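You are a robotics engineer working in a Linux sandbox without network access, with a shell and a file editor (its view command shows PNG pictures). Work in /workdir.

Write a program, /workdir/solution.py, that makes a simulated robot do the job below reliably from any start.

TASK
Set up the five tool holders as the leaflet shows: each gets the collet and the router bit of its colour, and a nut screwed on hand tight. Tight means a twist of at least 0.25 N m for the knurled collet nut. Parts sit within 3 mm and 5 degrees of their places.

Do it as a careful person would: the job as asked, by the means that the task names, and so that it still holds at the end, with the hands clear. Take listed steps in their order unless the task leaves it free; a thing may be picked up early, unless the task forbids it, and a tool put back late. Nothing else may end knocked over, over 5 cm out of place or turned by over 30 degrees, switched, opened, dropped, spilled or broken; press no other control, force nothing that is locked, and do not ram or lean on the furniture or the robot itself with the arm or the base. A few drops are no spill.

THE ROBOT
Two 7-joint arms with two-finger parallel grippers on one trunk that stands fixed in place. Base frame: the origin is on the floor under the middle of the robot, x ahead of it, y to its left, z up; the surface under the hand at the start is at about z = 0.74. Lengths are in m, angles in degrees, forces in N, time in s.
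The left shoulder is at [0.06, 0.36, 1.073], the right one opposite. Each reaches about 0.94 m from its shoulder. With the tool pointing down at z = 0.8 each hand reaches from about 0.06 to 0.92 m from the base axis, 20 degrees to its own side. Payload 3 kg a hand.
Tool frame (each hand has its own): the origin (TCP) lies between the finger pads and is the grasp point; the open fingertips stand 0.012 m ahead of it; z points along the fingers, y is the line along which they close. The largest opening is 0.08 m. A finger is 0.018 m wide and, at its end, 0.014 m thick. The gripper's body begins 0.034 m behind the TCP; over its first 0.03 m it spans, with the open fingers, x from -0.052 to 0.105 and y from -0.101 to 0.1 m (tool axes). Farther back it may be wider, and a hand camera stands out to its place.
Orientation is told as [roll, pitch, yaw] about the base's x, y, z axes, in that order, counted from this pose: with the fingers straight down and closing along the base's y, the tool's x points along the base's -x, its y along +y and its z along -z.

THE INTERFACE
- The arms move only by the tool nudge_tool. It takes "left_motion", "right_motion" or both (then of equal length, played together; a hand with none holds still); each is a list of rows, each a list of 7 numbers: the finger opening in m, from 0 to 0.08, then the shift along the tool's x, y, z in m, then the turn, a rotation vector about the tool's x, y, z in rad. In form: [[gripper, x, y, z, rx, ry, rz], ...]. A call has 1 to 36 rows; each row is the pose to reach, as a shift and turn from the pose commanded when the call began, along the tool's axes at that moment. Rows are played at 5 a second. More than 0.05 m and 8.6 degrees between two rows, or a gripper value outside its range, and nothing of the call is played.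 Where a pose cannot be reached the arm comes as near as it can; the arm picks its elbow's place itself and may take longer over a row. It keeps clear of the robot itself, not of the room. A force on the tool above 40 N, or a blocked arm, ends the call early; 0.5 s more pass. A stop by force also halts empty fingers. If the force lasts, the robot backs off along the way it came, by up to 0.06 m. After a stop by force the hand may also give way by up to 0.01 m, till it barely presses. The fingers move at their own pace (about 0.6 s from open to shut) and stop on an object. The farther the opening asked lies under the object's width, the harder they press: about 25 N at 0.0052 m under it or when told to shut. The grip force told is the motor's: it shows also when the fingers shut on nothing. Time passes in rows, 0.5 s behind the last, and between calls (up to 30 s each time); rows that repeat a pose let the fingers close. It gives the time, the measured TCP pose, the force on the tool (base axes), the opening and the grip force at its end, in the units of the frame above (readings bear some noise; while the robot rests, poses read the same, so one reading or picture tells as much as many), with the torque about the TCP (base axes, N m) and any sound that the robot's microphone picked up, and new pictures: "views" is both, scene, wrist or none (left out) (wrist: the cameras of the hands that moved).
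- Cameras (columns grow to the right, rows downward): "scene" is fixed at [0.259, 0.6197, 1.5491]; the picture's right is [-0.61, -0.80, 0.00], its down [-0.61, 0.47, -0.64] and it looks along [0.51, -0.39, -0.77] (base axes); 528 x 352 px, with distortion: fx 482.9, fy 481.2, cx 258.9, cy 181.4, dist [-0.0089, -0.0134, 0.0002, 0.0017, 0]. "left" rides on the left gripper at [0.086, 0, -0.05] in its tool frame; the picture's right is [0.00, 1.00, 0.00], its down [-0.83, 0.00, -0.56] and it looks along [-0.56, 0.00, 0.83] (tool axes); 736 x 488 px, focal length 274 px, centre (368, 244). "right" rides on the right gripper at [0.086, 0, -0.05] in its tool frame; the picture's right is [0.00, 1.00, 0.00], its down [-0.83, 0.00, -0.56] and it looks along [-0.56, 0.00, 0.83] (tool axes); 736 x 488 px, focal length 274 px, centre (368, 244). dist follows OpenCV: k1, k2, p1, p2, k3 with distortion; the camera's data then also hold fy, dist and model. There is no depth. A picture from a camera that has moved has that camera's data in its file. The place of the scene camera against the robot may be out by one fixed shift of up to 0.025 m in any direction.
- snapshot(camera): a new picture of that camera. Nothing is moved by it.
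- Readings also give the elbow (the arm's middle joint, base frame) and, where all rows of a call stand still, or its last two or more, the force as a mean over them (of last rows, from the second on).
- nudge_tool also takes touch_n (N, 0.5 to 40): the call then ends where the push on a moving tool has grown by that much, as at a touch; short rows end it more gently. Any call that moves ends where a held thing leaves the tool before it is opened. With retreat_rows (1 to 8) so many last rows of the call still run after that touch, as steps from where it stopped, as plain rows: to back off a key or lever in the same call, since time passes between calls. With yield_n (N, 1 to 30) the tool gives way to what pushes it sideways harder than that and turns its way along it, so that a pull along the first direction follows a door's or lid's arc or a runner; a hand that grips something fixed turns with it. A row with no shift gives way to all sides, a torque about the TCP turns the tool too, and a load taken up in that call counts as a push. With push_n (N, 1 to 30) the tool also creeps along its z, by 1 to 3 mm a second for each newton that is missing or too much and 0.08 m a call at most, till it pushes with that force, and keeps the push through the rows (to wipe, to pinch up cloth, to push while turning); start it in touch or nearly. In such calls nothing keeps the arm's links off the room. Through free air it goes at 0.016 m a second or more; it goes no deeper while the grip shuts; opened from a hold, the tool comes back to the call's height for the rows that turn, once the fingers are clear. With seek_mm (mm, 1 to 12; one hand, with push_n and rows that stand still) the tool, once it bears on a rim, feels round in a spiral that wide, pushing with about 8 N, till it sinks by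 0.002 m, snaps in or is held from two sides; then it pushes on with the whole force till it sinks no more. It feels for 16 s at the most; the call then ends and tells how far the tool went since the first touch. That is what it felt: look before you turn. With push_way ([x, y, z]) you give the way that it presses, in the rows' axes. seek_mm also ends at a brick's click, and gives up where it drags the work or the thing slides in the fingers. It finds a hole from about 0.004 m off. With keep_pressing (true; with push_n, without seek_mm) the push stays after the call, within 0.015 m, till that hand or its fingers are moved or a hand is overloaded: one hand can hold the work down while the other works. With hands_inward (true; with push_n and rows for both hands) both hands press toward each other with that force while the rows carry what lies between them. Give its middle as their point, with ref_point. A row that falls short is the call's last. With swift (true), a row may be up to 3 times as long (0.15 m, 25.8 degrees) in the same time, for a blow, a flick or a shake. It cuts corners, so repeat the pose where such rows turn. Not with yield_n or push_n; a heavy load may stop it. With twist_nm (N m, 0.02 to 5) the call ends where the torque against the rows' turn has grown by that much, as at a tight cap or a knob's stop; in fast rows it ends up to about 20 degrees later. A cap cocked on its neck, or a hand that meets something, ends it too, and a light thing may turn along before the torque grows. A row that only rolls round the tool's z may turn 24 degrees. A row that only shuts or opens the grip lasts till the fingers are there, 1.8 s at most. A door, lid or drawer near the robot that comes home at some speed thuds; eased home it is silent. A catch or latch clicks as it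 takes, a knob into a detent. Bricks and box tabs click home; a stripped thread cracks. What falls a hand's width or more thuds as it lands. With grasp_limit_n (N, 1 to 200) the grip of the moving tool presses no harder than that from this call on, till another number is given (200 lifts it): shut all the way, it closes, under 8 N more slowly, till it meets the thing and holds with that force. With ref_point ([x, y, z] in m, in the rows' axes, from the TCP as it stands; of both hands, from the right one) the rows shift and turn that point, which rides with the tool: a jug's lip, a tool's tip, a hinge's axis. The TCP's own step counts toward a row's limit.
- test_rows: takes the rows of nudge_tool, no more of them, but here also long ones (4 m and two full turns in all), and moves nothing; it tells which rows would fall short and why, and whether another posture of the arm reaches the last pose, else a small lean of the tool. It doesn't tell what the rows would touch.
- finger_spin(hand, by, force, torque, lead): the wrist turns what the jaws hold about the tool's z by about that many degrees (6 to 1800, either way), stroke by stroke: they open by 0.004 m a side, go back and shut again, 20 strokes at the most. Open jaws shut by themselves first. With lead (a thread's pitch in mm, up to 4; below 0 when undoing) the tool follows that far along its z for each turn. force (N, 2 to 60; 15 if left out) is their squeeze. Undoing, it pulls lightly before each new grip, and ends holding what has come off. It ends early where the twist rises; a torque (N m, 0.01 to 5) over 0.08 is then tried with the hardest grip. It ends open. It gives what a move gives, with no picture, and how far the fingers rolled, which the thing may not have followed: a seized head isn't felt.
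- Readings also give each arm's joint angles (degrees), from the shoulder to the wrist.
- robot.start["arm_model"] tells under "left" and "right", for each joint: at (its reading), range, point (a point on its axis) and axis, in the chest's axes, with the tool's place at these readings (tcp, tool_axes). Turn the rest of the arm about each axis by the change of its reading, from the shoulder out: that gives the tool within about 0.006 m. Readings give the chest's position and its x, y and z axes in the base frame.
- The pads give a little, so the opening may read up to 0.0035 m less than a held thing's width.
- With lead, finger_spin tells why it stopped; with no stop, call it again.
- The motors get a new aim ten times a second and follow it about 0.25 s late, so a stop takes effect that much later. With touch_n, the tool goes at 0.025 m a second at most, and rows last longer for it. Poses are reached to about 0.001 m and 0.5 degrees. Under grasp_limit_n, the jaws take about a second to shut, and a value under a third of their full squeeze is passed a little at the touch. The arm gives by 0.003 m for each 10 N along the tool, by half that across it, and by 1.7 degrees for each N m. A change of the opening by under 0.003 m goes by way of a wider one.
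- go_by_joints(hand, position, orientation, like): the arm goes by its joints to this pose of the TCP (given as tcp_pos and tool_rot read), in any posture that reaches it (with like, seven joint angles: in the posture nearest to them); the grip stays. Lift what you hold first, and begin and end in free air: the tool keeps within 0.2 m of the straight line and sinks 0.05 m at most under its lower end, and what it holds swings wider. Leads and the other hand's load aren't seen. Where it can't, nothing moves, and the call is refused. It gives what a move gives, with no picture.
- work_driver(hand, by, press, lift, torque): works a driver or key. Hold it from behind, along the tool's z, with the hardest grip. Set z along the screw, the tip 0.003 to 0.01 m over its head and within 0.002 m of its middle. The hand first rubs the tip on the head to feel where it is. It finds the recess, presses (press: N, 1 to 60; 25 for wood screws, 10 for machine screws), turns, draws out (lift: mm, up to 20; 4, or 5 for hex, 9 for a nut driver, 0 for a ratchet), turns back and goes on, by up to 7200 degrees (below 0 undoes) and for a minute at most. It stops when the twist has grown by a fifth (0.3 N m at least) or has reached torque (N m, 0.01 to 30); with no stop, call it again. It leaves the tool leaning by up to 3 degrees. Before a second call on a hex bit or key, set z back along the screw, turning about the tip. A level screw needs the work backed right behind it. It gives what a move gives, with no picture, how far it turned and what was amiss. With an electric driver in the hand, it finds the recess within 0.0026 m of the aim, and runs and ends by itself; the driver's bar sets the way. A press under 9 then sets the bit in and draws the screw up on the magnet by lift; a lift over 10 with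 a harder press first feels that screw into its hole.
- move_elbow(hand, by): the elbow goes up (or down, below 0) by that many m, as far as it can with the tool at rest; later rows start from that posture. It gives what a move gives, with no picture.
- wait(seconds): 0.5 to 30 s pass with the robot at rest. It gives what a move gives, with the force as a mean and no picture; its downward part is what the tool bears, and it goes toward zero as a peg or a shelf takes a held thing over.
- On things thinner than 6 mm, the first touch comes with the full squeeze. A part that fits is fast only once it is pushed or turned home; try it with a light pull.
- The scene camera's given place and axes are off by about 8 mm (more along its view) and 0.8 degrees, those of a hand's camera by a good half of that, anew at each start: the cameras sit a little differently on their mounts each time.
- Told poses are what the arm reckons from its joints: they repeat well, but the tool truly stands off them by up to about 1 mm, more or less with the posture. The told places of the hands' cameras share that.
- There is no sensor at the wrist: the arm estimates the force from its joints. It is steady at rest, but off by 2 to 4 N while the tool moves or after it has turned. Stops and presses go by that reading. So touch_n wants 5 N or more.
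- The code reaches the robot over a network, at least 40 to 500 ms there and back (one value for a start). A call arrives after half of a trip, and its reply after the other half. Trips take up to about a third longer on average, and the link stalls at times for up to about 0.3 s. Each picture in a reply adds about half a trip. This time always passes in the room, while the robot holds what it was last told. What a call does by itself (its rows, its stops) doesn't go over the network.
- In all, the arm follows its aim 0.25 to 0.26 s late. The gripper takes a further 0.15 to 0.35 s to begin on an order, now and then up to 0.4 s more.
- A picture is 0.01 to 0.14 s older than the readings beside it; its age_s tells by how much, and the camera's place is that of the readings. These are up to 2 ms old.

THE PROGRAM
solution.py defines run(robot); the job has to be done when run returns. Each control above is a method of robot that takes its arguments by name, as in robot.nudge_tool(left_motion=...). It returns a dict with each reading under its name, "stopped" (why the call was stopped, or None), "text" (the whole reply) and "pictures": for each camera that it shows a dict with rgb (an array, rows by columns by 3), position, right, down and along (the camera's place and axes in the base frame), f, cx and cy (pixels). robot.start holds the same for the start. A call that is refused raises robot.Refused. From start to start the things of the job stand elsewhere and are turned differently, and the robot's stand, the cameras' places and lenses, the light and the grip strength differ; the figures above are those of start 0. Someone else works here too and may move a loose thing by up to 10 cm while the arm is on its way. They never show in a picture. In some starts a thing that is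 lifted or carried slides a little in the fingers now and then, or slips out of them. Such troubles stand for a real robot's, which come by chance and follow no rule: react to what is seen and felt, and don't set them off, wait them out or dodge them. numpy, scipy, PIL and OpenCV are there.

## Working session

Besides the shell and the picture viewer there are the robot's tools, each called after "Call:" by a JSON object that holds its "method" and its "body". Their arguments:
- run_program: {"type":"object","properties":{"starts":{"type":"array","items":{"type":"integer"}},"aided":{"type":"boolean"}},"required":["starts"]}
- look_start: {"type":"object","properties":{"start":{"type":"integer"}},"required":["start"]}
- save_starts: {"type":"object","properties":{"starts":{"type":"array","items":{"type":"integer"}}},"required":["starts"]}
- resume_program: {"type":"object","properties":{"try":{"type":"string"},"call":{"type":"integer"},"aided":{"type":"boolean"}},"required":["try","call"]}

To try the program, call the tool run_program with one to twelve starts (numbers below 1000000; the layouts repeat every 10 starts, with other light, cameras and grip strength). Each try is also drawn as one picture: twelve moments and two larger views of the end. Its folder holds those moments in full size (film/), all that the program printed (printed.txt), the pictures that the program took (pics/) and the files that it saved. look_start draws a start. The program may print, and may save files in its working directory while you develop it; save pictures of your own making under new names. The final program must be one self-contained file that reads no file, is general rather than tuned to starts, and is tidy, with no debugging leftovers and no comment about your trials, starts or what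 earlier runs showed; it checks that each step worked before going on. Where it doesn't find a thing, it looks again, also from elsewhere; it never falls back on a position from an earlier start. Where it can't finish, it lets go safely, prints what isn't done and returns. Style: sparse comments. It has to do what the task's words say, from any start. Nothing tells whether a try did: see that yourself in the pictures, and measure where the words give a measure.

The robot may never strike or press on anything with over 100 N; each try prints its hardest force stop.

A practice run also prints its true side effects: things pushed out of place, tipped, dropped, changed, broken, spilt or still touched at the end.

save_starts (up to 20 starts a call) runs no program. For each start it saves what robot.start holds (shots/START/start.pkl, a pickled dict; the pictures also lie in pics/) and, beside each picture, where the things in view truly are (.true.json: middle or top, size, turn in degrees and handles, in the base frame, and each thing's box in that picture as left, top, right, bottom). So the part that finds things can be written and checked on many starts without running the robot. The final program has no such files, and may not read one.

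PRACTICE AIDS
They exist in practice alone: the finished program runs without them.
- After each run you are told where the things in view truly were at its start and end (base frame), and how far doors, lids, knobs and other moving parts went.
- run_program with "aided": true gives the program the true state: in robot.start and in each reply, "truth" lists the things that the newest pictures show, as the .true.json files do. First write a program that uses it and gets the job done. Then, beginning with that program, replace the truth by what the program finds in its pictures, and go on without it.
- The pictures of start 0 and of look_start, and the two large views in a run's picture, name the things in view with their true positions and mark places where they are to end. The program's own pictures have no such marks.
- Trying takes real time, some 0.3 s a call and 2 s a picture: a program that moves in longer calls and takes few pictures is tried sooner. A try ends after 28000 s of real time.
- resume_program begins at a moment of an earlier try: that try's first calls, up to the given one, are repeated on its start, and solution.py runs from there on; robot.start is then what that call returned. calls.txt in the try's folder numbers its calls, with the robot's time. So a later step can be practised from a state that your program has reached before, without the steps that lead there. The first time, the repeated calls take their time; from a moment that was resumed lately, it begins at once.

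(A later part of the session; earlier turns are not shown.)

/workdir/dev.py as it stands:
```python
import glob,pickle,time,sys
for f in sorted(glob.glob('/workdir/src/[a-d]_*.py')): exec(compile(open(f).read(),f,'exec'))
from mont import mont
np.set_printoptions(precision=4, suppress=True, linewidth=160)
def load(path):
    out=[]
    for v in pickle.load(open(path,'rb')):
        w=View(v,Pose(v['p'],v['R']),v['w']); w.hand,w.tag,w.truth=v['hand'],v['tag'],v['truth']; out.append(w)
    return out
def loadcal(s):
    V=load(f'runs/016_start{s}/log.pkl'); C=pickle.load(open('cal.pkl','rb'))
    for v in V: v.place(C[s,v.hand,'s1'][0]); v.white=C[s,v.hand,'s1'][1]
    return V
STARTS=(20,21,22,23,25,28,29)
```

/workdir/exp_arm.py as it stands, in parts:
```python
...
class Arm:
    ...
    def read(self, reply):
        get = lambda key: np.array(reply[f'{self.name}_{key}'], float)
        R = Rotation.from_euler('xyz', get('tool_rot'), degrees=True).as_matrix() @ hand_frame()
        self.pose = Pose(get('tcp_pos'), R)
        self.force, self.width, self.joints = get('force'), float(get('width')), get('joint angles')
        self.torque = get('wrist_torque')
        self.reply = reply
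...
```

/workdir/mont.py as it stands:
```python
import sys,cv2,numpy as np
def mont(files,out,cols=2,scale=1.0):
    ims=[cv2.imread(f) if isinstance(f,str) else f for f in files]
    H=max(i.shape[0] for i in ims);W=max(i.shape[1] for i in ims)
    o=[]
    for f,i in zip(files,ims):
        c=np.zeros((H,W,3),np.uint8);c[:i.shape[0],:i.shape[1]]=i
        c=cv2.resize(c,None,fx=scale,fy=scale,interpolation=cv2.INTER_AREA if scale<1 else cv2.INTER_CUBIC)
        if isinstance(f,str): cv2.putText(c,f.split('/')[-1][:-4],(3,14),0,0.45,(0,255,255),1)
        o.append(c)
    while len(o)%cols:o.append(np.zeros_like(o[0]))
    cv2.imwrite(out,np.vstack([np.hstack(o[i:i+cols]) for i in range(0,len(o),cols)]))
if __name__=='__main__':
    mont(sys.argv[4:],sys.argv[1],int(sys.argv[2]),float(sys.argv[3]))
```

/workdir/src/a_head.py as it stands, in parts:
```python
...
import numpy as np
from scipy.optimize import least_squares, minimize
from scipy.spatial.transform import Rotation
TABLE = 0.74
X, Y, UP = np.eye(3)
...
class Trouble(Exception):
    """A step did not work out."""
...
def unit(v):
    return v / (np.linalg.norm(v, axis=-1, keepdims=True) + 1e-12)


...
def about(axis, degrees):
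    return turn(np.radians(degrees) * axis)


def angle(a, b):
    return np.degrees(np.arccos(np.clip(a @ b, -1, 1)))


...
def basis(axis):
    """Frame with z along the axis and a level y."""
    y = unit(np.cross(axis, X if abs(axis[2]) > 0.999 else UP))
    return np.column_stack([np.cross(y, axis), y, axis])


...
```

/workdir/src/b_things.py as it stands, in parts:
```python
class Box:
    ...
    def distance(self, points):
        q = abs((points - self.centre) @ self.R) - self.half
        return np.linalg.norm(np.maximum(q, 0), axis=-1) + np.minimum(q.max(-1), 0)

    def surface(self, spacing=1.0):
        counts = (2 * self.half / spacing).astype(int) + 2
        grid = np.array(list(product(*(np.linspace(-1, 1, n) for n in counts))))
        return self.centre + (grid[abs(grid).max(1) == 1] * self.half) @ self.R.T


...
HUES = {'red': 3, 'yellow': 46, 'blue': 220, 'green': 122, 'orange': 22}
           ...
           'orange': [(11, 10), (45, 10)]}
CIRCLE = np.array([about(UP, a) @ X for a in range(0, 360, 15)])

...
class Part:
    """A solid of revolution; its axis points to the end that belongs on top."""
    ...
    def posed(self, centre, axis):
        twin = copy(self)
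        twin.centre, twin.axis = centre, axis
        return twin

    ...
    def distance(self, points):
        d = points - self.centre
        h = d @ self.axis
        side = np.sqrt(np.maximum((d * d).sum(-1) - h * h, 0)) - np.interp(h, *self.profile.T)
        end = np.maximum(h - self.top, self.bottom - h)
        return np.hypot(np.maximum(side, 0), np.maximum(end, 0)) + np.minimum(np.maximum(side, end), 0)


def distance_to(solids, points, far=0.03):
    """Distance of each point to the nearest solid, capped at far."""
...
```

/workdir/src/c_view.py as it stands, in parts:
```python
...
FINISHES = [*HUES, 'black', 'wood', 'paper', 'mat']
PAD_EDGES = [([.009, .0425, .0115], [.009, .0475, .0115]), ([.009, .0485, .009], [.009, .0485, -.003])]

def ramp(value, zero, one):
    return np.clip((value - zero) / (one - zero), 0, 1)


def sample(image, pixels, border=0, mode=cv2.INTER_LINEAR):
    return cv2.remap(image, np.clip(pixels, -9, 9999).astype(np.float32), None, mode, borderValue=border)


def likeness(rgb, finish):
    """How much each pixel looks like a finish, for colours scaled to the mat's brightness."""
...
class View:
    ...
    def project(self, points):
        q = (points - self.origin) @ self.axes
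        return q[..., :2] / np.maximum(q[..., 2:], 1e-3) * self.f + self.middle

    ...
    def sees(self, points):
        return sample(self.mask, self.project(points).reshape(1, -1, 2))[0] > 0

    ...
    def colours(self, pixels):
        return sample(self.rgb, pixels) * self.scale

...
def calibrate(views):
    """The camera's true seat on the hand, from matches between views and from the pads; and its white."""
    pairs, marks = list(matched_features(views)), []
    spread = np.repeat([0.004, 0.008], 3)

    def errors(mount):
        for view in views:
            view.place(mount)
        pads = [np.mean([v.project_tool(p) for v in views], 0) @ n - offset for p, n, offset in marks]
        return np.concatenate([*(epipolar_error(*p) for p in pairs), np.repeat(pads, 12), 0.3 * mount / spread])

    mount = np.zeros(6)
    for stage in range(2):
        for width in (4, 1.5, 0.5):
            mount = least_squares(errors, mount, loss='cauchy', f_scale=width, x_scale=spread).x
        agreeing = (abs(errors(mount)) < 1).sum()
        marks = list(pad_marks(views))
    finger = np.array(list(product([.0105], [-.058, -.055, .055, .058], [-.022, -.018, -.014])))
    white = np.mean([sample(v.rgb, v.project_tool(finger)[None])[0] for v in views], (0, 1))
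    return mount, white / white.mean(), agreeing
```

View /workdir/v/a.png

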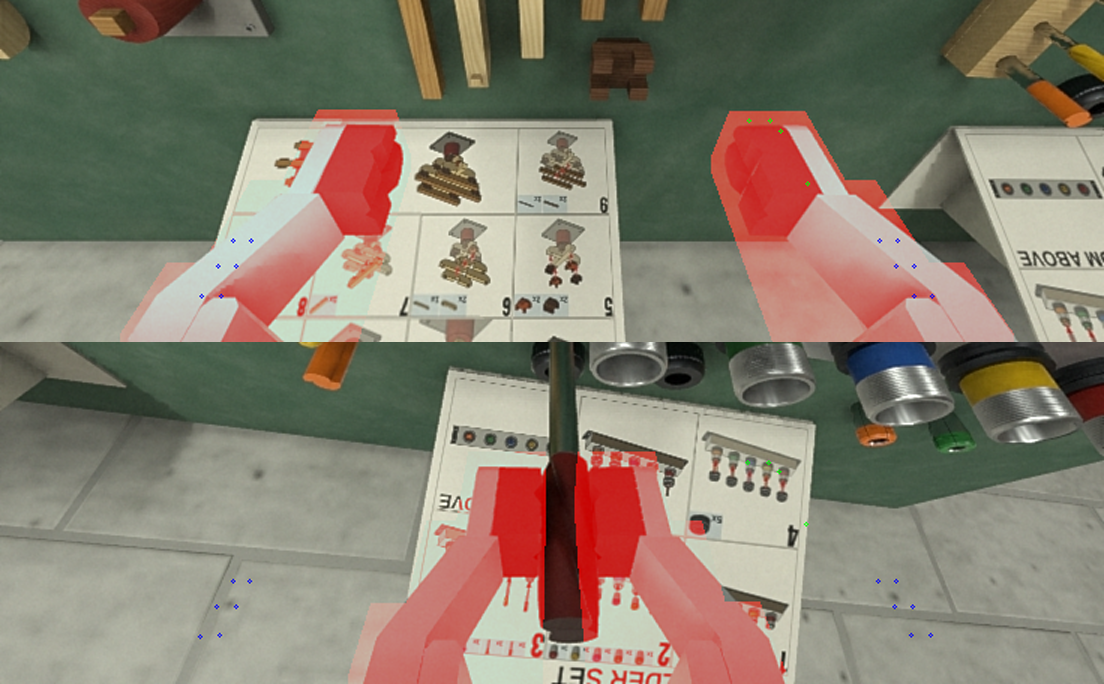

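```bash
cd /workdir; python3 - <<'E'
import re
s=open('src/c_view.py').read()
s=s.replace("PAD_EDGES = [([.009, .0425, .0115], [.009, .0475, .0115]), ([.009, .0485, .009], [.009, .0485, -.003])]",
"PAD_EDGES = [([.0088, .043, .0098], [.0088, .048, .0098]), ([.0088, .0493, .007], [.0088, .0493, -.003])]")
s=s.replace("[-.058, -.055, .055, .058], [-.022, -.018, -.014]","[-.055, -.053, .053, .055], [-.018, -.016, -.014]")
open('src/c_view.py','w').write(s)
E
cat > t9.py <<'E'
from dev import *
C={}
for s in STARTS:
    A=load(f'runs/016_start{s}/log.pkl')
    for h in ('left','right'):
        for tag in ('s1','s2'):
            t=time.time(); C[s,h,tag]=calibrate([v for v in A if v.hand==h and v.tag==tag])
        a,b=C[s,h,'s1'],C[s,h,'s2']; k=np.r_[[1e3]*3,[57.3]*3]
        print(s,h,(a[0]*k).round(2),'diff',((a[0]-b[0])*k).round(2),a[1].round(2),a[2],round(time.time()-t,1))
pickle.dump(C,open('cal.pkl','wb'))
E
python3 t9.py
cat > src/d_find.py <<'E'

# Fitting a part's pose

class Patch:
    """What one view shows around a point, redrawn as by a camera aimed at that point."""

    def __init__(self, view, point, part, solids, pixel):
        self.origin, self.axes = view.origin, basis(unit(point - view.origin))
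        away = np.linalg.norm(point - view.origin)
        self.half = int((part.size + abs(part.head) + 0.012) / pixel)
        self.f, self.weight = away / pixel, pixel ** 2 / away
        n = 2 * self.half + 1

        def rays(count):
            u, v = np.meshgrid(*[(np.arange(count) + 0.5) * n / count - 0.5 - self.half] * 2)
            return np.dstack([u / self.f, v / self.f, np.ones_like(u)]) @ self.axes.T

        pixels = view.project(self.origin + rays(n))
        depths = away - np.arange(0.008, min(0.15, away), 0.006)
        gaps = distance_to(solids, self.origin + rays(32)[..., None, :] * depths[:, None], 0.008).min(-1)
        self.open = (cv2.resize(gaps, (n, n)) > 0.0015) & (sample(view.mask, pixels) > 0)
        rgb = view.colours(pixels)
        self.own = likeness(rgb, part.colour) * self.open
        self.gains = [(2 * self.own - 1 if finish == part.colour else
                       0.5 * likeness(rgb, finish) - 0.2 - 0.3 * self.own) * self.open
                      for finish, _ in part.sections]

    def outline(self, points):
        q = (points - self.origin) @ self.axes
        return cv2.convexHull(np.rint((q[:, :2] / q[:, 2:] * self.f + self.half) * 16).astype(np.int32))

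    def draw(self, part, points):
        """Masks of the part's sections as this view would see them."""
        drawing = np.zeros(self.own.shape, np.uint8)
        ends = np.cumsum([0] + [len(CIRCLE) * len(rings) for _, rings in part.sections])
        order = range(len(part.sections))
        for i in order if (self.origin - part.at(part.head)) @ part.axis > 0 else reversed(order):
            cv2.fillConvexPoly(drawing, self.outline(points[ends[i]:ends[i + 1]]), i + 1, shift=4)
        return [(drawing == i + 1).view(np.uint8) for i in order]


class Fit:
    """Compares poses of a part with what several views show near a point."""

    def __init__(self, part, point, views, solids, pixel=0.0006):
        self.patches = [Patch(view, point, part, solids, pixel) for view in views]

    def score(self, part):
        points = part.points()
        return sum(patch.weight * cv2.mean(gain, mask)[0] * cv2.countNonZero(mask)
                   for patch in self.patches for gain, mask in zip(patch.gains, patch.draw(part, points)))

    def quality(self, part):
        """Share of the part's outline that has its colour, less the share of a rim around it that has."""
        points, k = part.points(), [finish for finish, _ in part.sections].index(part.colour)
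        sums = np.zeros((2, 2))
        for patch in self.patches:
            inside = patch.draw(part, points)[k]
            rim = cv2.dilate(inside, np.ones((15, 15))) - cv2.dilate(inside, np.ones((5, 5)))
            sums += [[(patch.own * m).sum(), (patch.open * m).sum() + 40] for m in (inside, rim)]
        return sums[0, 0] / sums[0, 1] - sums[1, 0] / sums[1, 1]

    def refine(self, part, freedom, step=0.002, rounds=300, cost=lambda part: 0):
        """Best pose nearby; the freedoms are x, y, z and two tilts, in that order."""
        head, sideways = part.at(part.head), basis(part.axis)[:, :2]

        def pose(x):
            x = np.r_[x, np.zeros(5 - freedom)] * step
            axis = unit(part.axis + sideways @ x[3:] * 60)
            return part.posed(head + x[:3] - part.head * axis, axis)

        simplex = np.vstack([np.full(freedom, -0.4), np.eye(freedom)])
        return pose(minimize(lambda x: cost(pose(x)) - self.score(pose(x)), simplex[0], method='Nelder-Mead',
                             options=dict(initial_simplex=simplex, xatol=0.04, fatol=1, maxfev=rounds)).x)


def best_views(views, point, count):
    """Near and steep views of a point, from directions that differ."""
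    usable = [v for v in views if v.sees(point + 0.012 * CIRCLE[::6]).all() and unit(v.origin - point)[2] > 0.5]
    chosen = []

    def cost(view):
        way = view.origin - point
        apart = min([angle(unit(way), unit(c.origin - point)) for c in chosen] + [40])
        return np.linalg.norm(way) / unit(way)[2] ** 0.5 * (2 - apart / 40)

    while usable and len(chosen) < count:
        chosen.append(min(usable, key=cost))
        usable.remove(chosen[-1])
    return chosen


def shows_cavity(nut, views):
    """Whether the face of a nut that the axis points to is its hollow one."""
    ring = CIRCLE @ basis(nut.axis).T
    ratios = []
    for view in views:
        facing = unit(view.origin - nut.centre) @ nut.axis
        circles = nut.at(np.sign(facing) * nut.top) + ring * np.array([.015, .017, .021])[:, None, None]
        if abs(facing) > 0.4 and view.sees(circles).all():
            grey = view.colours(view.project(circles)).mean(-1)
            ratios.append(np.sign(facing) * (np.percentile(grey[:2], 30) / np.percentile(grey[2], 60) - 0.75))
    return sum(ratios) < 0


def directions(step):
    for tilt in range(0, 181, step):
        for heading in np.linspace(0, 360, int(360 / step * np.sin(np.radians(tilt))) + 1, endpoint=False):
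            yield about(UP, heading) @ about(Y, tilt) @ UP


def fit_part(part, point, views, solids):
    """Pose of a part whose coloured section is near a point, however it lies; with its score and quality."""
    fit = Fit(part, point, views, solids)
    rough = Fit(part, point, views, solids, pixel=0.0012)
    worth = 1e-4 * sum(1 / np.linalg.norm(view.origin - point) for view in views)

    def sunk(pose):
        points = pose.points()[::3]
        depth = max(TABLE - points[:, 2].min(), -distance_to(walls, points, 0).min())
        return worth * max(0, depth - 0.002) / 0.005

    walls = [s for s in solids if getattr(s, 'fixed', False)]
    value = lambda pose, judge=fit: judge.score(pose) - sunk(pose)
    upright = fit.refine(part.posed(point - part.head * UP, UP), 3)
    head = (point + upright.at(part.head)) / 2
    guesses = sorted((part.posed(head - part.head * a, a) for a in directions(22)), key=lambda g: -value(g, rough))
    starts = []
    for guess in guesses:
        if len(starts) < 2 and all(abs(guess.axis @ s.axis) < 0.75 for s in starts):
            starts.append(guess)
    best = max((rough.refine(s, 5, 0.003, 100, sunk) for s in starts), key=value)
    flipped = best.posed(best.at(2 * part.head), -best.axis)
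    best = fit.refine(max(best, rough.refine(flipped, 5, 0.003, 100, sunk), key=value), 5, cost=sunk)
    if value(upright) > value(best) * (0.96 if abs(best.axis[2]) > 0.97 else 0.99):
        best = upright
    if part.kind == 'nut' and shows_cavity(best, views):
        best = fit.refine(best.posed(best.centre, -best.axis), 3 if best is upright else 5)
    return best, value(best) / worth, fit.quality(best)


# Finding things

class Votes:
    """For a grid of points over the table, the share of views in which each has each finish."""
    STEP = 0.004

    def __init__(self, views, low=(0.44, -0.7), high=(1.04, 0.9)):
        self.low = np.r_[low[:2], TABLE]
        self.shape = (*np.rint((high[:2] - self.low[:2]) / self.STEP).astype(int), 40)
        level = self.point(np.moveaxis(np.indices((*self.shape[:2], 1)), 0, -1)[:, :, 0]).astype(np.float32)
        counts = np.zeros((len(FINISHES) + 2, *self.shape), np.float32)
        i, j = np.indices(self.shape[:2])
        for view in views:
            way = view.origin - level
            weight = (ramp(unit(way)[..., 2], 0.4, 0.8) * (0.35 / np.linalg.norm(way, axis=-1))).astype(np.float32)
            near = weight > 0
            for k in range(self.shape[2]):
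                labels = sample(view.labels, view.project(level + k * self.STEP * UP), 0, cv2.INTER_NEAREST)
                counts[labels[near], i[near], j[near], k] += weight[near]
        self.share = dict(zip(FINISHES, counts[2:] / np.maximum(counts[1:].sum(0), 2)))

    def point(self, index):
        return self.low + self.STEP * np.asarray(index)

    def layer(self, finish, height):
        return self.share[finish][..., round((height - TABLE) / self.STEP)]

    def peaks(self, finish, solids, least=0.3):
        """Places outside the known solids where views agree on a finish, the clearest first."""
        share = self.share[finish].copy()
        where = np.argwhere(share > 0.15)
        if len(where):
            share[tuple(where[distance_to(solids, self.point(where), 0.01) < 0.005].T)] = 0
        width, apart = ((9, 9, 5), 9) if finish == 'black' else (3, 13)
        share = ndimage.uniform_filter(share ** 2, width, mode='constant')
        share = ndimage.gaussian_filter(share, 0.8, mode='constant') ** 0.5
        tops = np.argwhere((share == ndimage.maximum_filter(share, apart)) & (share > least))
        return [(self.point(t), share[tuple(t)]) for t in sorted(tops, key=lambda t: -share[tuple(t)])]

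E
sed -i 's/^from scipy.optimize/from scipy import ndimage\nfrom scipy.optimize/' src/a_head.py
cat > t10.py <<'E'
from dev import *
ims=[]
for s,tag in ((22,'s2'),(25,'s1'),(28,'s1')):
    V=[v for v in loadcal(s) if v.tag==tag]
    t=time.time(); [v.labels for v in V]; t1=time.time(); W=Votes(V); print(t1-t,time.time()-t1)
    col=dict(red=(0,0,255),yellow=(0,255,255),blue=(255,60,0),green=(0,255,0),orange=(0,128,255),black=(255,0,255),wood=(40,80,110),paper=(255,255,255),mat=(40,70,40))
    for z in (.74,.756,.772,.808):
        ims.append(sum(W.layer(f,z)[...,None]*np.array(c) for f,c in col.items()).clip(0,255).astype(np.uint8))
mont([ims[i+4*j] for i in range(4) for j in range(3)],'v/a.png',3,1.3)
E
python3 t10.py
```

```text
20 left [-0.21  1.19  5.82 -0.19 -0.58 -0.58] diff [ 0.13 -0.15 -0.02 -0.03  0.02 -0.  ] [0.98 1.   1.02] 395 4.8
20 right [-3.93  3.04  9.37 -0.1  -0.12 -0.48] diff [-0.14  0.23 -0.16  0.07 -0.01 -0.02] [0.98 1.   1.03] 303 3.7
21 left [ 6.4  -0.37 -8.19  0.13 -0.26 -0.24] diff [-0.56 -0.03  0.07  0.12 -0.05  0.01] [0.99 0.99 1.02] 443 4.4
21 right [-1.2   2.93  0.56  0.38 -0.15 -0.38] diff [-0.43  0.13 -0.05  0.09 -0.    0.05] [0.98 1.   1.02] 434 5.3
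22 left [-3.11  1.53  8.24 -0.04 -0.25 -0.01] diff [-0.32  0.16 -0.23  0.05 -0.03  0.13] [0.96 1.   1.04] 277 4.6
22 right [-3.53 -0.33 -6.22  0.42  0.07 -0.13] diff [-0.31 -0.33  0.05  0.04  0.03 -0.09] [0.94 1.   1.06] 389 4.4
23 left [ 2.23 -1.24 -1.3  -0.2   0.01  0.04] diff [ 0.06  0.25 -0.04 -0.02 -0.02  0.02] [0.99 0.99 1.02] 573 4.6
23 right [ 2.7  -4.67 -2.24  0.32  0.18  0.55] diff [-0.29  0.22  0.25 -0.01 -0.03 -0.02] [0.99 1.   1.01] 387 4.2
25 left [ 0.08 -1.72  1.6   0.22 -0.36  0.08] diff [-0.12  0.21  0.06  0.05 -0.02 -0.  ] [1.03 1.02 0.95] 407 3.7
25 right [-0.55  1.14  0.02 -0.39 -0.31 -0.17] diff [-0.34 -0.17  0.11  0.04  0.05 -0.07] [1.05 1.01 0.94] 473 3.8
28 left [ 3.54 -4.61 -0.91  0.31  0.04 -0.29] diff [-0.01 -0.23  0.14 -0.05  0.05 -0.05] [0.97 1.01 1.02] 412 3.5
28 right [  2.89  -2.14 -10.5    0.14  -0.3   -0.08] diff [ 0.18  0.06 -0.15 -0.   -0.02 -0.01] [0.97 1.02 1.01] 267 4.6
29 left [1.61 0.78 0.2  0.61 0.06 0.57] diff [-0.62 -0.16 -0.04  0.1   0.02  0.01] [0.98 1.02 1.  ] 440 4.4
29 right [ 2.11 -4.08  2.94  0.01  0.38 -0.35] diff [ 0.13 -0.15  0.06 -0.04  0.01  0.  ] [1.   1.03 0.97] 577 5.1
8.995121479034424 15.111780643463135
2.3704519271850586 5.620793581008911
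2.3423473834991455 4.686774253845215
```

View /workdir/v/a.png

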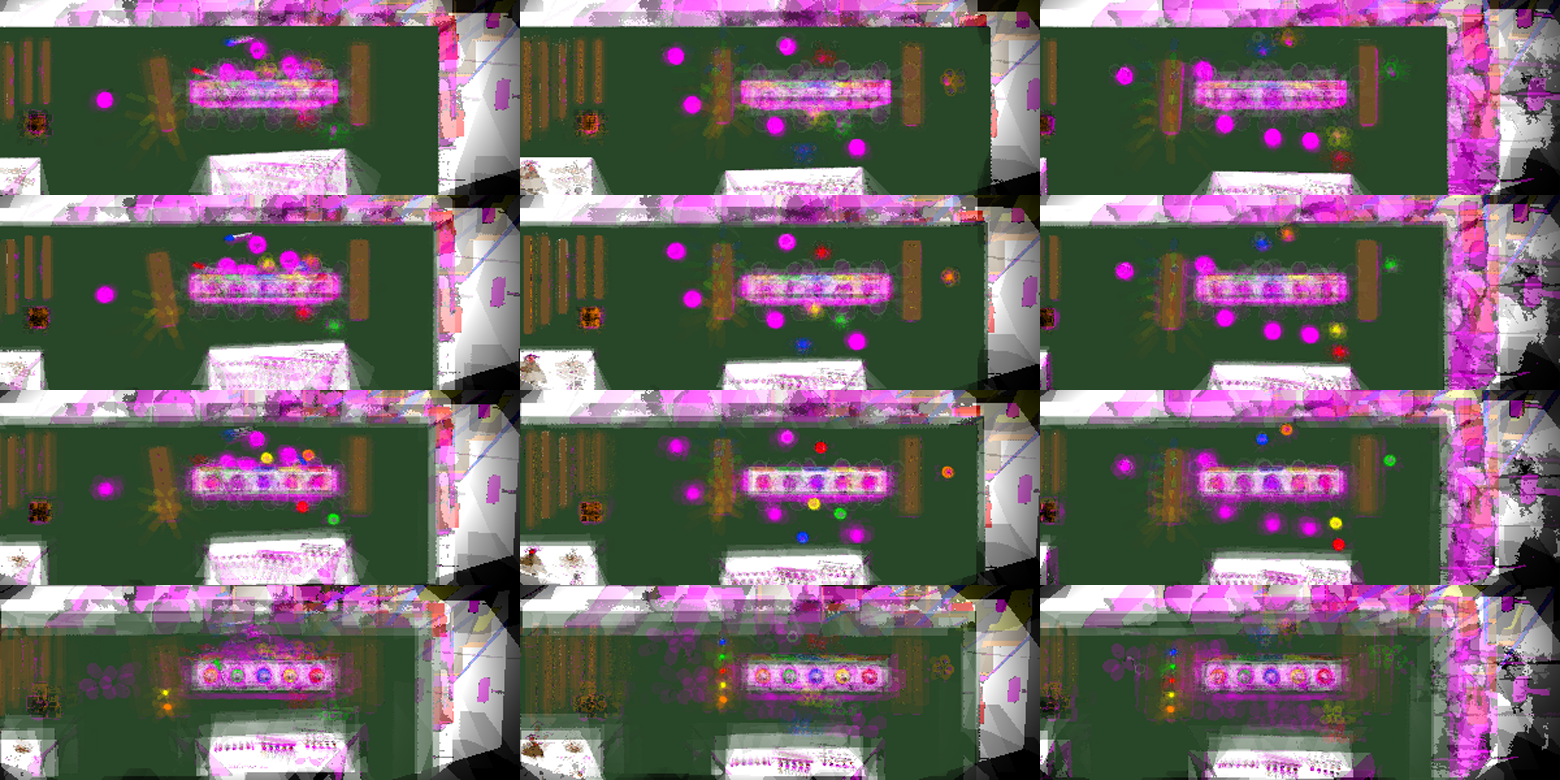

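```bash
cd /workdir; python3 - <<'E'
s=open('src/d_find.py').read()
a=s.index("        level = self.point(np.moveaxis"); b=s.index("    def point(self, index)")
s=s[:a]+'''        level = self.point(np.moveaxis(np.indices((*self.shape[:2], 1)), 0, -1)[:, :, 0])
        counts = np.zeros((len(FINISHES) + 1, *self.shape), np.uint16)
        for view in views:
            way = view.origin - level
            weight = (ramp(unit(way)[..., 2], 0.4, 0.8) * 7 / np.linalg.norm(way, axis=-1)).astype(np.uint8)
            lens = np.array([[view.f, 0, view.middle[0]], [0, view.f, view.middle[1]], UP]) @ view.axes.T
            labels = np.dstack([cv2.warpPerspective(
                view.labels, lens @ np.c_[self.STEP * Y, self.STEP * X, self.point((0, 0, k)) - view.origin],
                self.shape[1::-1], flags=cv2.INTER_NEAREST | cv2.WARP_INVERSE_MAP) for k in range(self.shape[2])])
            for i, count in enumerate(counts):
                count += (labels == i + 1) * weight[..., None]
        self.share = dict(zip(FINISHES, counts[1:] / np.maximum(counts.sum(0), 40).astype(np.float32)))

'''+s[b:]
s+='''
def find_mat(votes):
    """Outline of the table."""
    _, regions, stats, _ = cv2.connectedComponentsWithStats(np.uint8(votes.layer('mat', TABLE) > 0.6))
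    if len(stats) < 2:
        raise Trouble('the table is not in sight')
    cells = np.argwhere(regions == 1 + stats[1:, cv2.CC_STAT_AREA].argmax())
    return cv2.convexHull(np.float32(votes.low[:2] + votes.STEP * cells))


def find_rack(votes, views):
    """The five holders, told by their coloured bands, and the boxes of the rack under them."""
    bands = {c: cv2.GaussianBlur(votes.layer(c, BAND), (0, 0), 2.5) for c in HUES}
    coloured = np.log(np.clip(sum(bands.values()) - 0.5 * votes.layer('mat', TABLE), 0.01, 0.3) / 0.01)
    steps, rows = np.arange(-2, 3)[:, None] * PITCH, []
    for heading in range(50, 131, 2):
        along = about(UP, heading) @ X
        total = sum(ndimage.shift(coloured, -s[:2] / votes.STEP, order=1) for s in steps * along)
        total = cv2.GaussianBlur(total, (0, 0), 2)
        rows.append((total.max(), heading, np.unravel_index(total.argmax(), total.shape)))
    _, heading, cell = max(rows)
    holders = []
    for step in steps * (about(UP, heading) @ X):
        index = tuple(np.clip(np.rint(cell + step[:2] / votes.STEP), 0, np.array(total.shape) - 1).astype(int))
        point = np.r_[votes.point((*index, 0))[:2], BAND]
        holder = Part('holder', max(HUES, key=lambda c: bands[c][index]), point)
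        holders.append(Fit(holder, point, best_views(views, point, 8), []).refine(holder, FREE))
    centres = np.array([h.centre for h in holders])
    middle, along = centres.mean(0), unit((steps * centres).sum(0) * [1, 1, 0])
    DEBUG((centres - middle - steps * along).round(4).tolist())
    if len({h.colour for h in holders}) < 5 or abs(centres - middle - steps * along).max() > 0.004:
        raise Trouble('the five holders are not in sight')
    R = np.c_[np.cross(along, UP), along, UP]
    foot = np.r_[middle[:2], TABLE]
    return ([h.posed(middle + s * along, UP) for h, s in zip(holders, steps)],
            [Box(foot, (.033, .205, .046), R), Box(foot, (.036, .225, .005), R)])


def regions_of(votes, mask, least):
    count, regions, stats, _ = cv2.connectedComponentsWithStats(np.uint8(mask))
    return [regions == i for i in range(1, count) if stats[i, cv2.CC_STAT_AREA] * votes.STEP ** 2 > least]


def find_blocks(votes):
    wood = votes.share['wood'] / (votes.share['wood'] + votes.share['mat'] + 0.1)
    for region in regions_of(votes, ndimage.binary_opening(wood[..., 3] > 0.5, np.ones((3, 3))), 0.001):
        around = ndimage.binary_dilation(region, iterations=3)
        sharpness = np.sum(np.square(np.gradient(wood[..., :14], axis=(0, 1))), 0)[around].sum(0)
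        top = sharpness.argmax()
        cells = np.argwhere(ndimage.binary_opening(around & (wood[..., top] > 0.45), np.ones((3, 3))))
        if len(cells):
            middle, sides, heading = cv2.minAreaRect(np.float32(cells))
            yield Box(votes.point((*middle, 0)), votes.STEP * np.r_[np.array(sides) / 2, top], about(UP, heading))


def find_leaflets(votes, free):
    """Boxes that lean back from the lower edge of each standing leaflet."""
    paper = ndimage.binary_closing(free & (votes.layer('paper', TABLE) > 0.4), np.ones((3, 3)))
    for region in regions_of(votes, ndimage.binary_opening(paper, np.ones((5, 5))), 0.003):
        columns = np.flatnonzero(region.any(0))
        edge = np.float32(np.c_[region.argmax(0)[columns], columns])
        dx, dy, x, y = cv2.fitLine(edge, cv2.DIST_L1, 0, 0.01, 0.01).ravel()
        along = np.array([dx, dy, 0]) * np.sign(dy)
        span = (edge - (x, y)) @ along[:2] * votes.STEP
        R = about(along, 33) @ np.c_[np.cross(along, UP), along, UP]
        half = np.array([0.06, np.ptp(span) / 2 + 0.004, 0.17])
        yield Box(votes.point((x, y, 0)) + R @ [half[0] - 0.002, (span.min() + span.max()) / 2, half[2]], half, R)

'''
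open('src/d_find.py','w').write(s)
s=open('src/b_things.py').read()
s=s.replace("CIRCLE =","PITCH, BAND = 0.082, TABLE + 0.069\nCIRCLE =")
open('src/b_things.py','w').write(s)
E
cat >> dev.py <<'E'
DEBUG=print
FREE=3
def overlay(v,solids):
    im=cv2.resize(v.rgb[...,::-1],None,fx=2,fy=2,interpolation=cv2.INTER_CUBIC)
    P=lambda p:np.clip((v.project(p)+.5)*2-.5,-5000,5000).round().astype(np.int32)
    for s in solids:
        if isinstance(s,Box):
            c=s.surface(); c[:,2]=np.maximum(c[:,2],TABLE); u=P(c)
            for i in range(8):
                for b in (1,2,4):
                    if not i&b and ((c[[i,i|b]]-v.origin)@v.axes[:,2]>.02).all(): cv2.line(im,u[i],u[i|b],(255,255,0),1)
        else:
            pts=s.points();e=np.cumsum([0]+[24*len(r) for _,r in s.sections])
            if ((pts-v.origin)@v.axes[:,2]>.02).all():
                for a,b in zip(e,e[1:]): cv2.polylines(im,[cv2.convexHull(P(pts[a:b]))],True,(255,0,255),1)
                cv2.polylines(im,[P(pts[-24:])],True,(255,255,255),1)
    return im
def truths(V):
    T={}
    for v in V:
        for t in v.truth: T[t['name'],tuple(t['centre'])]=t
    return list(T.values())
E
cat > t11.py <<'E'
from dev import *
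ims=[]
for s in STARTS:
    V=[v for v in loadcal(s) if v.tag=='s1']
    t=time.time(); W=Votes(V); t1=time.time(); mat=find_mat(W); H,rack=find_rack(W,V); t2=time.time()
    print(s,[h.colour for h in H],H[2].centre,rack[0].R[0,1].round(4),round(t1-t,1),round(t2-t1,1),mat.min(0),mat.max(0))
    B=list(find_blocks(W))
    for b in B:
        if b.half[:2].min()>.018: print('  ',b.centre,b.half*[2,2,1],np.degrees(np.arctan2(b.R[1,0],b.R[0,0])).round(1))
    lev=W.point(np.moveaxis(np.indices((*W.shape[:2],1)),0,-1)[:,:,0])
    free=(rack[0].distance(lev)>.04)&(lev[...,0]>.55)&(lev[...,1]<mat[:,0,1].max()-.01)
    L=list(find_leaflets(W,free))
    for b in L: print('   leaf',b.centre-b.R@(b.half*[1,0,1]),b.half[1]*2,np.degrees(np.arctan2(b.R[0,1],b.R[1,1])).round(1))
    print('  T',[(t['name'],t['centre'],t['yaw']) for t in truths(V) if 'block' in t['name'] or t['name']=='leaflet'])
    if s==21: ims=[overlay(V[i],H+rack+B+L)[:800] for i in (1,19)]
mont(ims,'v/a.png',1,1)
E
python3 t11.py
```

```text
[[0.0002, 0.0007, 0.0006], [-0.0002, 0.0004, 0.0006], [-0.0001, -0.0003, -0.0002], [-0.0, -0.0001, -0.0006], [0.0001, -0.0006, -0.0005]]
20 ['orange', 'green', 'blue', 'yellow', 'red'] [0.7189 0.1592 0.8115] -0.0002 8.2 1.8 [[ 0.52 -0.7 ]] [[1.036 0.696]]
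   [0.474 0.324 0.74 ] [0.112 0.068 0.012] 90.0
   [0.478 0.532 0.74 ] [0.112 0.076 0.052] 90.0
   [0.4687 0.6818 0.74  ] [0.0372 0.1487 0.02  ] 2.2
   [0.532 0.826 0.74 ] [0.108 0.056 0.02 ] 90.0
   [ 0.6907 -0.1178  0.74  ] [0.0691 0.2293 0.02  ] 86.6
   [0.698 0.452 0.74 ] [0.056 0.244 0.016] 90.0
   [0.618 0.74  0.74 ] [0.08  0.092 0.004] 90.0
   leaf [ 0.9223 -0.604   0.7411] 0.19200000384660218 0.0
   leaf [0.9551 0.2491 0.7411] 0.44807267010211943 -5.5
  T [('collet block', [0.7, 0.455, 0.75], -90.0), ('router bit block', [0.691, -0.12, 0.757], -93.0), ('leaflet', [1.051, 0.254, 0.873], -84.0), ('large cap block', [0.815, -0.535, 0.759], -90.0)]
[[-0.0003, -0.0001, 0.0001], [0.0003, 0.0002, -0.0], [0.0002, -0.0, -0.0004], [-0.0, -0.0001, 0.0003], [-0.0001, 0.0001, -0.0]]
21 ['orange', 'green', 'blue', 'yellow', 'red'] [0.7202 0.1091 0.8108] 0.0016 9.6 1.7 [[ 0.52 -0.7 ]] [[1.036 0.648]]
   [0.474 0.3   0.74 ] [0.104 0.068 0.016] 90.0
   [0.478 0.51  0.74 ] [0.076 0.076 0.   ] 90.0
   [0.46  0.662 0.74 ] [0.156 0.04  0.016] 90.0
   [0.5396 0.8168 0.74  ] [0.0572 0.1306 0.02  ] 26.6
   [ 0.6663 -0.1542  0.74  ] [0.0738 0.2309 0.024 ] 73.6
   [0.7   0.406 0.74 ] [0.241  0.0565 0.016 ] 1.1
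   [0.624 0.728 0.74 ] [0.072 0.088 0.016] 90.0
   leaf [ 0.9223 -0.64    0.7411] 0.12 -0.0
   leaf [0.9492 0.0393 0.7411] 0.4516304666996002 4.9
  T [('collet block', [0.7, 0.406, 0.75], -90.0), ('router bit block', [0.664, -0.159, 0.757], -106.0), ('leaflet', [1.043, 0.042, 0.873], -95.0), ('large cap block', [0.815, -0.585, 0.759], -90.0)]
[[0.0005, 0.0018, -0.0008], [-0.0003, 0.0003, 0.0009], [-0.0005, -0.0003, -0.0002], [0.0, -0.0009, 0.0004], [0.0003, -0.0009, -0.0003]]
22 ['orange', 'green', 'blue', 'yellow', 'red'] [0.7175 0.1096 0.8129] -0.002 8.8 1.5 [[ 0.52 -0.7 ]] [[1.036 0.648]]
   [0.476 0.304 0.74 ] [0.12  0.072 0.052] 90.0
   [0.478 0.502 0.74 ] [0.124 0.076 0.044] 90.0
   [0.474 0.666 0.74 ] [0.156 0.068 0.012] 90.0
   [0.528 0.818 0.74 ] [0.076 0.064 0.016] 90.0
   [0.698 0.404 0.74 ] [0.056 0.244 0.016] 90.0
   [0.626 0.704 0.74 ] [0.104 0.092 0.012] 90.0
   [ 0.729  -0.2019  0.74  ] [0.2315 0.0676 0.012 ] 9.1
   leaf [0.9057 0.1596 0.7411] 0.47787596768140794 -3.0
   leaf [ 0.9223 -0.638   0.7411] 0.12400000017484555 0.0
  T [('collet block', [0.7, 0.405, 0.75], -90.0), ('leaflet', [1.003, 0.156, 0.873], -87.0), ('router bit block', [0.728, -0.202, 0.757], -81.0), ('large cap block', [0.815, -0.585, 0.759], -90.0)]
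[[0.0, -0.0005, -0.0004], [-0.0, 0.0001, 0.0001], [-0.0, 0.0002, -0.0003], [-0.0001, 0.0, 0.0003], [0.0001, 0.0002, 0.0003]]
23 ['orange', 'green', 'blue', 'yellow', 'red'] [0.7704 0.1603 0.8108] 0.0008 9.2 1.4 [[ 0.572 -0.7  ]] [[1.036 0.7  ]]
   [0.484 0.322 0.74 ] [0.108 0.088 0.02 ] 90.0
   [0.498 0.546 0.74 ] [0.108 0.116 0.048] 90.0
   [0.4957 0.6826 0.74  ] [0.0415 0.144  0.02  ] 6.3
   [0.546 0.818 0.74 ] [0.148 0.06  0.012] 90.0
   [0.5429 0.5916 0.74  ] [0.0371 0.083  0.036 ] 39.3
   [ 0.7112 -0.1648  0.74  ] [0.0634 0.2287 0.028 ] 73.6
   [0.642 0.738 0.74 ] [0.076 0.084 0.012] 90.0
   [0.75  0.456 0.74 ] [0.056 0.244 0.016] 90.0
   leaf [0.9561 0.2963 0.7411] 0.4511414234638214 -5.3
   leaf [ 0.9743 -0.612   0.7411] 0.17600000052453668 0.0
  T [('collet block', [0.75, 0.455, 0.75], -90.0), ('router bit block', [0.711, -0.166, 0.757], -107.0), ('leaflet', [1.051, 0.293, 0.873], -85.0), ('large cap block', [0.865, -0.535, 0.759], -90.0)]
[[0.0001, 0.0003, -0.0003], [-0.0002, 0.0003, 0.0006], [0.0002, -0.0002, -0.0001], [-0.0001, -0.0003, -0.0001], [0.0001, -0.0001, -0.0001]]
25 ['orange', 'green', 'blue', 'yellow', 'red'] [0.7197 0.2095 0.8114] 0.0004 12.2 1.3 [[ 0.52 -0.7 ]] [[1.036 0.744]]
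   [0.476 0.336 0.74 ] [0.112 0.072 0.02 ] 90.0
   [0.478 0.56  0.74 ] [0.072 0.076 0.   ] 90.0
   [0.462 0.696 0.74 ] [0.112 0.036 0.012] 90.0
   [0.536 0.828 0.74 ] [0.136 0.048 0.02 ] 90.0
   [0.7   0.504 0.74 ] [0.056 0.24  0.012] 90.0
   [0.632 0.762 0.74 ] [0.044 0.088 0.024] 90.0
   [ 0.7039 -0.0778  0.74  ] [0.2252 0.0655 0.024 ] 1.5
   [ 0.986 -0.666  0.74 ] [0.068 0.068 0.008] 90.0
   leaf [ 0.9223 -0.578   0.7411] 0.24400001165084226 0.0
   leaf [0.9578 0.1452 0.7411] 0.44311479341983795 -1.4
  T [('collet block', [0.7, 0.505, 0.75], -90.0), ('router bit block', [0.703, -0.078, 0.757], -90.0), ('leaflet', [1.053, 0.144, 0.873], -88.0), ('large cap block', [0.815, -0.485, 0.759], -90.0)]
[[-0.0004, -0.0003, 0.0002], [0.0003, -0.0001, -0.0001], [0.0004, -0.0, -0.0008], [-0.0003, 0.0003, 0.0], [-0.0001, 0.0001, 0.0007]]
28 ['orange', 'green', 'blue', 'yellow', 'red'] [0.7199 0.0099 0.8107] -0.0053 9.8 1.5 [[ 0.52 -0.7 ]] [[1.036 0.548]]
   [0.46  0.078 0.74 ] [0.06  0.04  0.016] 90.0
   [0.474 0.252 0.74 ] [0.072 0.068 0.024] 90.0
   [0.478 0.46  0.74 ] [0.096 0.076 0.052] 90.0
   [0.466 0.622 0.74 ] [0.172 0.052 0.012] 90.0
   [0.492 0.306 0.74 ] [0.068 0.048 0.012] 90.0
   [0.524 0.776 0.74 ] [0.072 0.064 0.02 ] 90.0
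   [0.526 0.548 0.74 ] [0.072 0.068 0.   ] 90.0
   [0.702 0.306 0.74 ] [0.06  0.244 0.012] 90.0
   [0.636 0.706 0.74 ] [0.044 0.072 0.02 ] 90.0
   [ 0.7316 -0.2873  0.74  ] [0.0687 0.2241 0.032 ] 86.7
   leaf [0.9687 0.0385 0.7411] 0.45146421661973 0.9
  T [('collet block', [0.7, 0.305, 0.75], -90.0), ('leaflet', [1.063, 0.04, 0.873], -91.0), ('router bit block', [0.732, -0.295, 0.757], -93.0), ('large cap block', [0.815, -0.685, 0.759], -90.0)]
[[0.0001, -0.0001, -0.0003], [-0.0002, -0.0002, 0.0006], [0.0002, -0.0001, -0.0003], [-0.0001, 0.0001, -0.0001], [0.0001, 0.0002, 0.0001]]
29 ['orange', 'green', 'blue', 'yellow', 'red'] [0.7204 0.2104 0.8119] -0.0005 4.0 1.2 [[ 0.52 -0.7 ]] [[1.036 0.748]]
   [0.476 0.342 0.74 ] [0.132 0.072 0.052] 90.0
   [0.478 0.542 0.74 ] [0.1   0.076 0.004] 90.0
   [0.462 0.7   0.74 ] [0.12  0.036 0.012] 90.0
   [0.538 0.828 0.74 ] [0.136 0.044 0.02 ] 90.0
   [0.7   0.504 0.74 ] [0.056 0.24  0.016] 90.0
   [0.624 0.772 0.74 ] [0.048 0.088 0.012] 90.0
   [ 0.7055 -0.1169  0.74  ] [0.0676 0.2299 0.02  ] 86.2
   [ 0.9895 -0.6663  0.74  ] [0.0779 0.0695 0.004 ] 7.1
   leaf [ 0.9223 -0.582   0.7411] 0.2360000033220655 0.0
   leaf [0.9383 0.138  0.7411] 0.44400000209814666 -0.0
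  T [('collet block', [0.7, 0.505, 0.75], -90.0), ('router bit block', [0.704, -0.117, 0.757], -94.0), ('leaflet', [1.032, 0.14, 0.873], -91.0), ('large cap block', [0.815, -0.485, 0.759], -90.0)]
```

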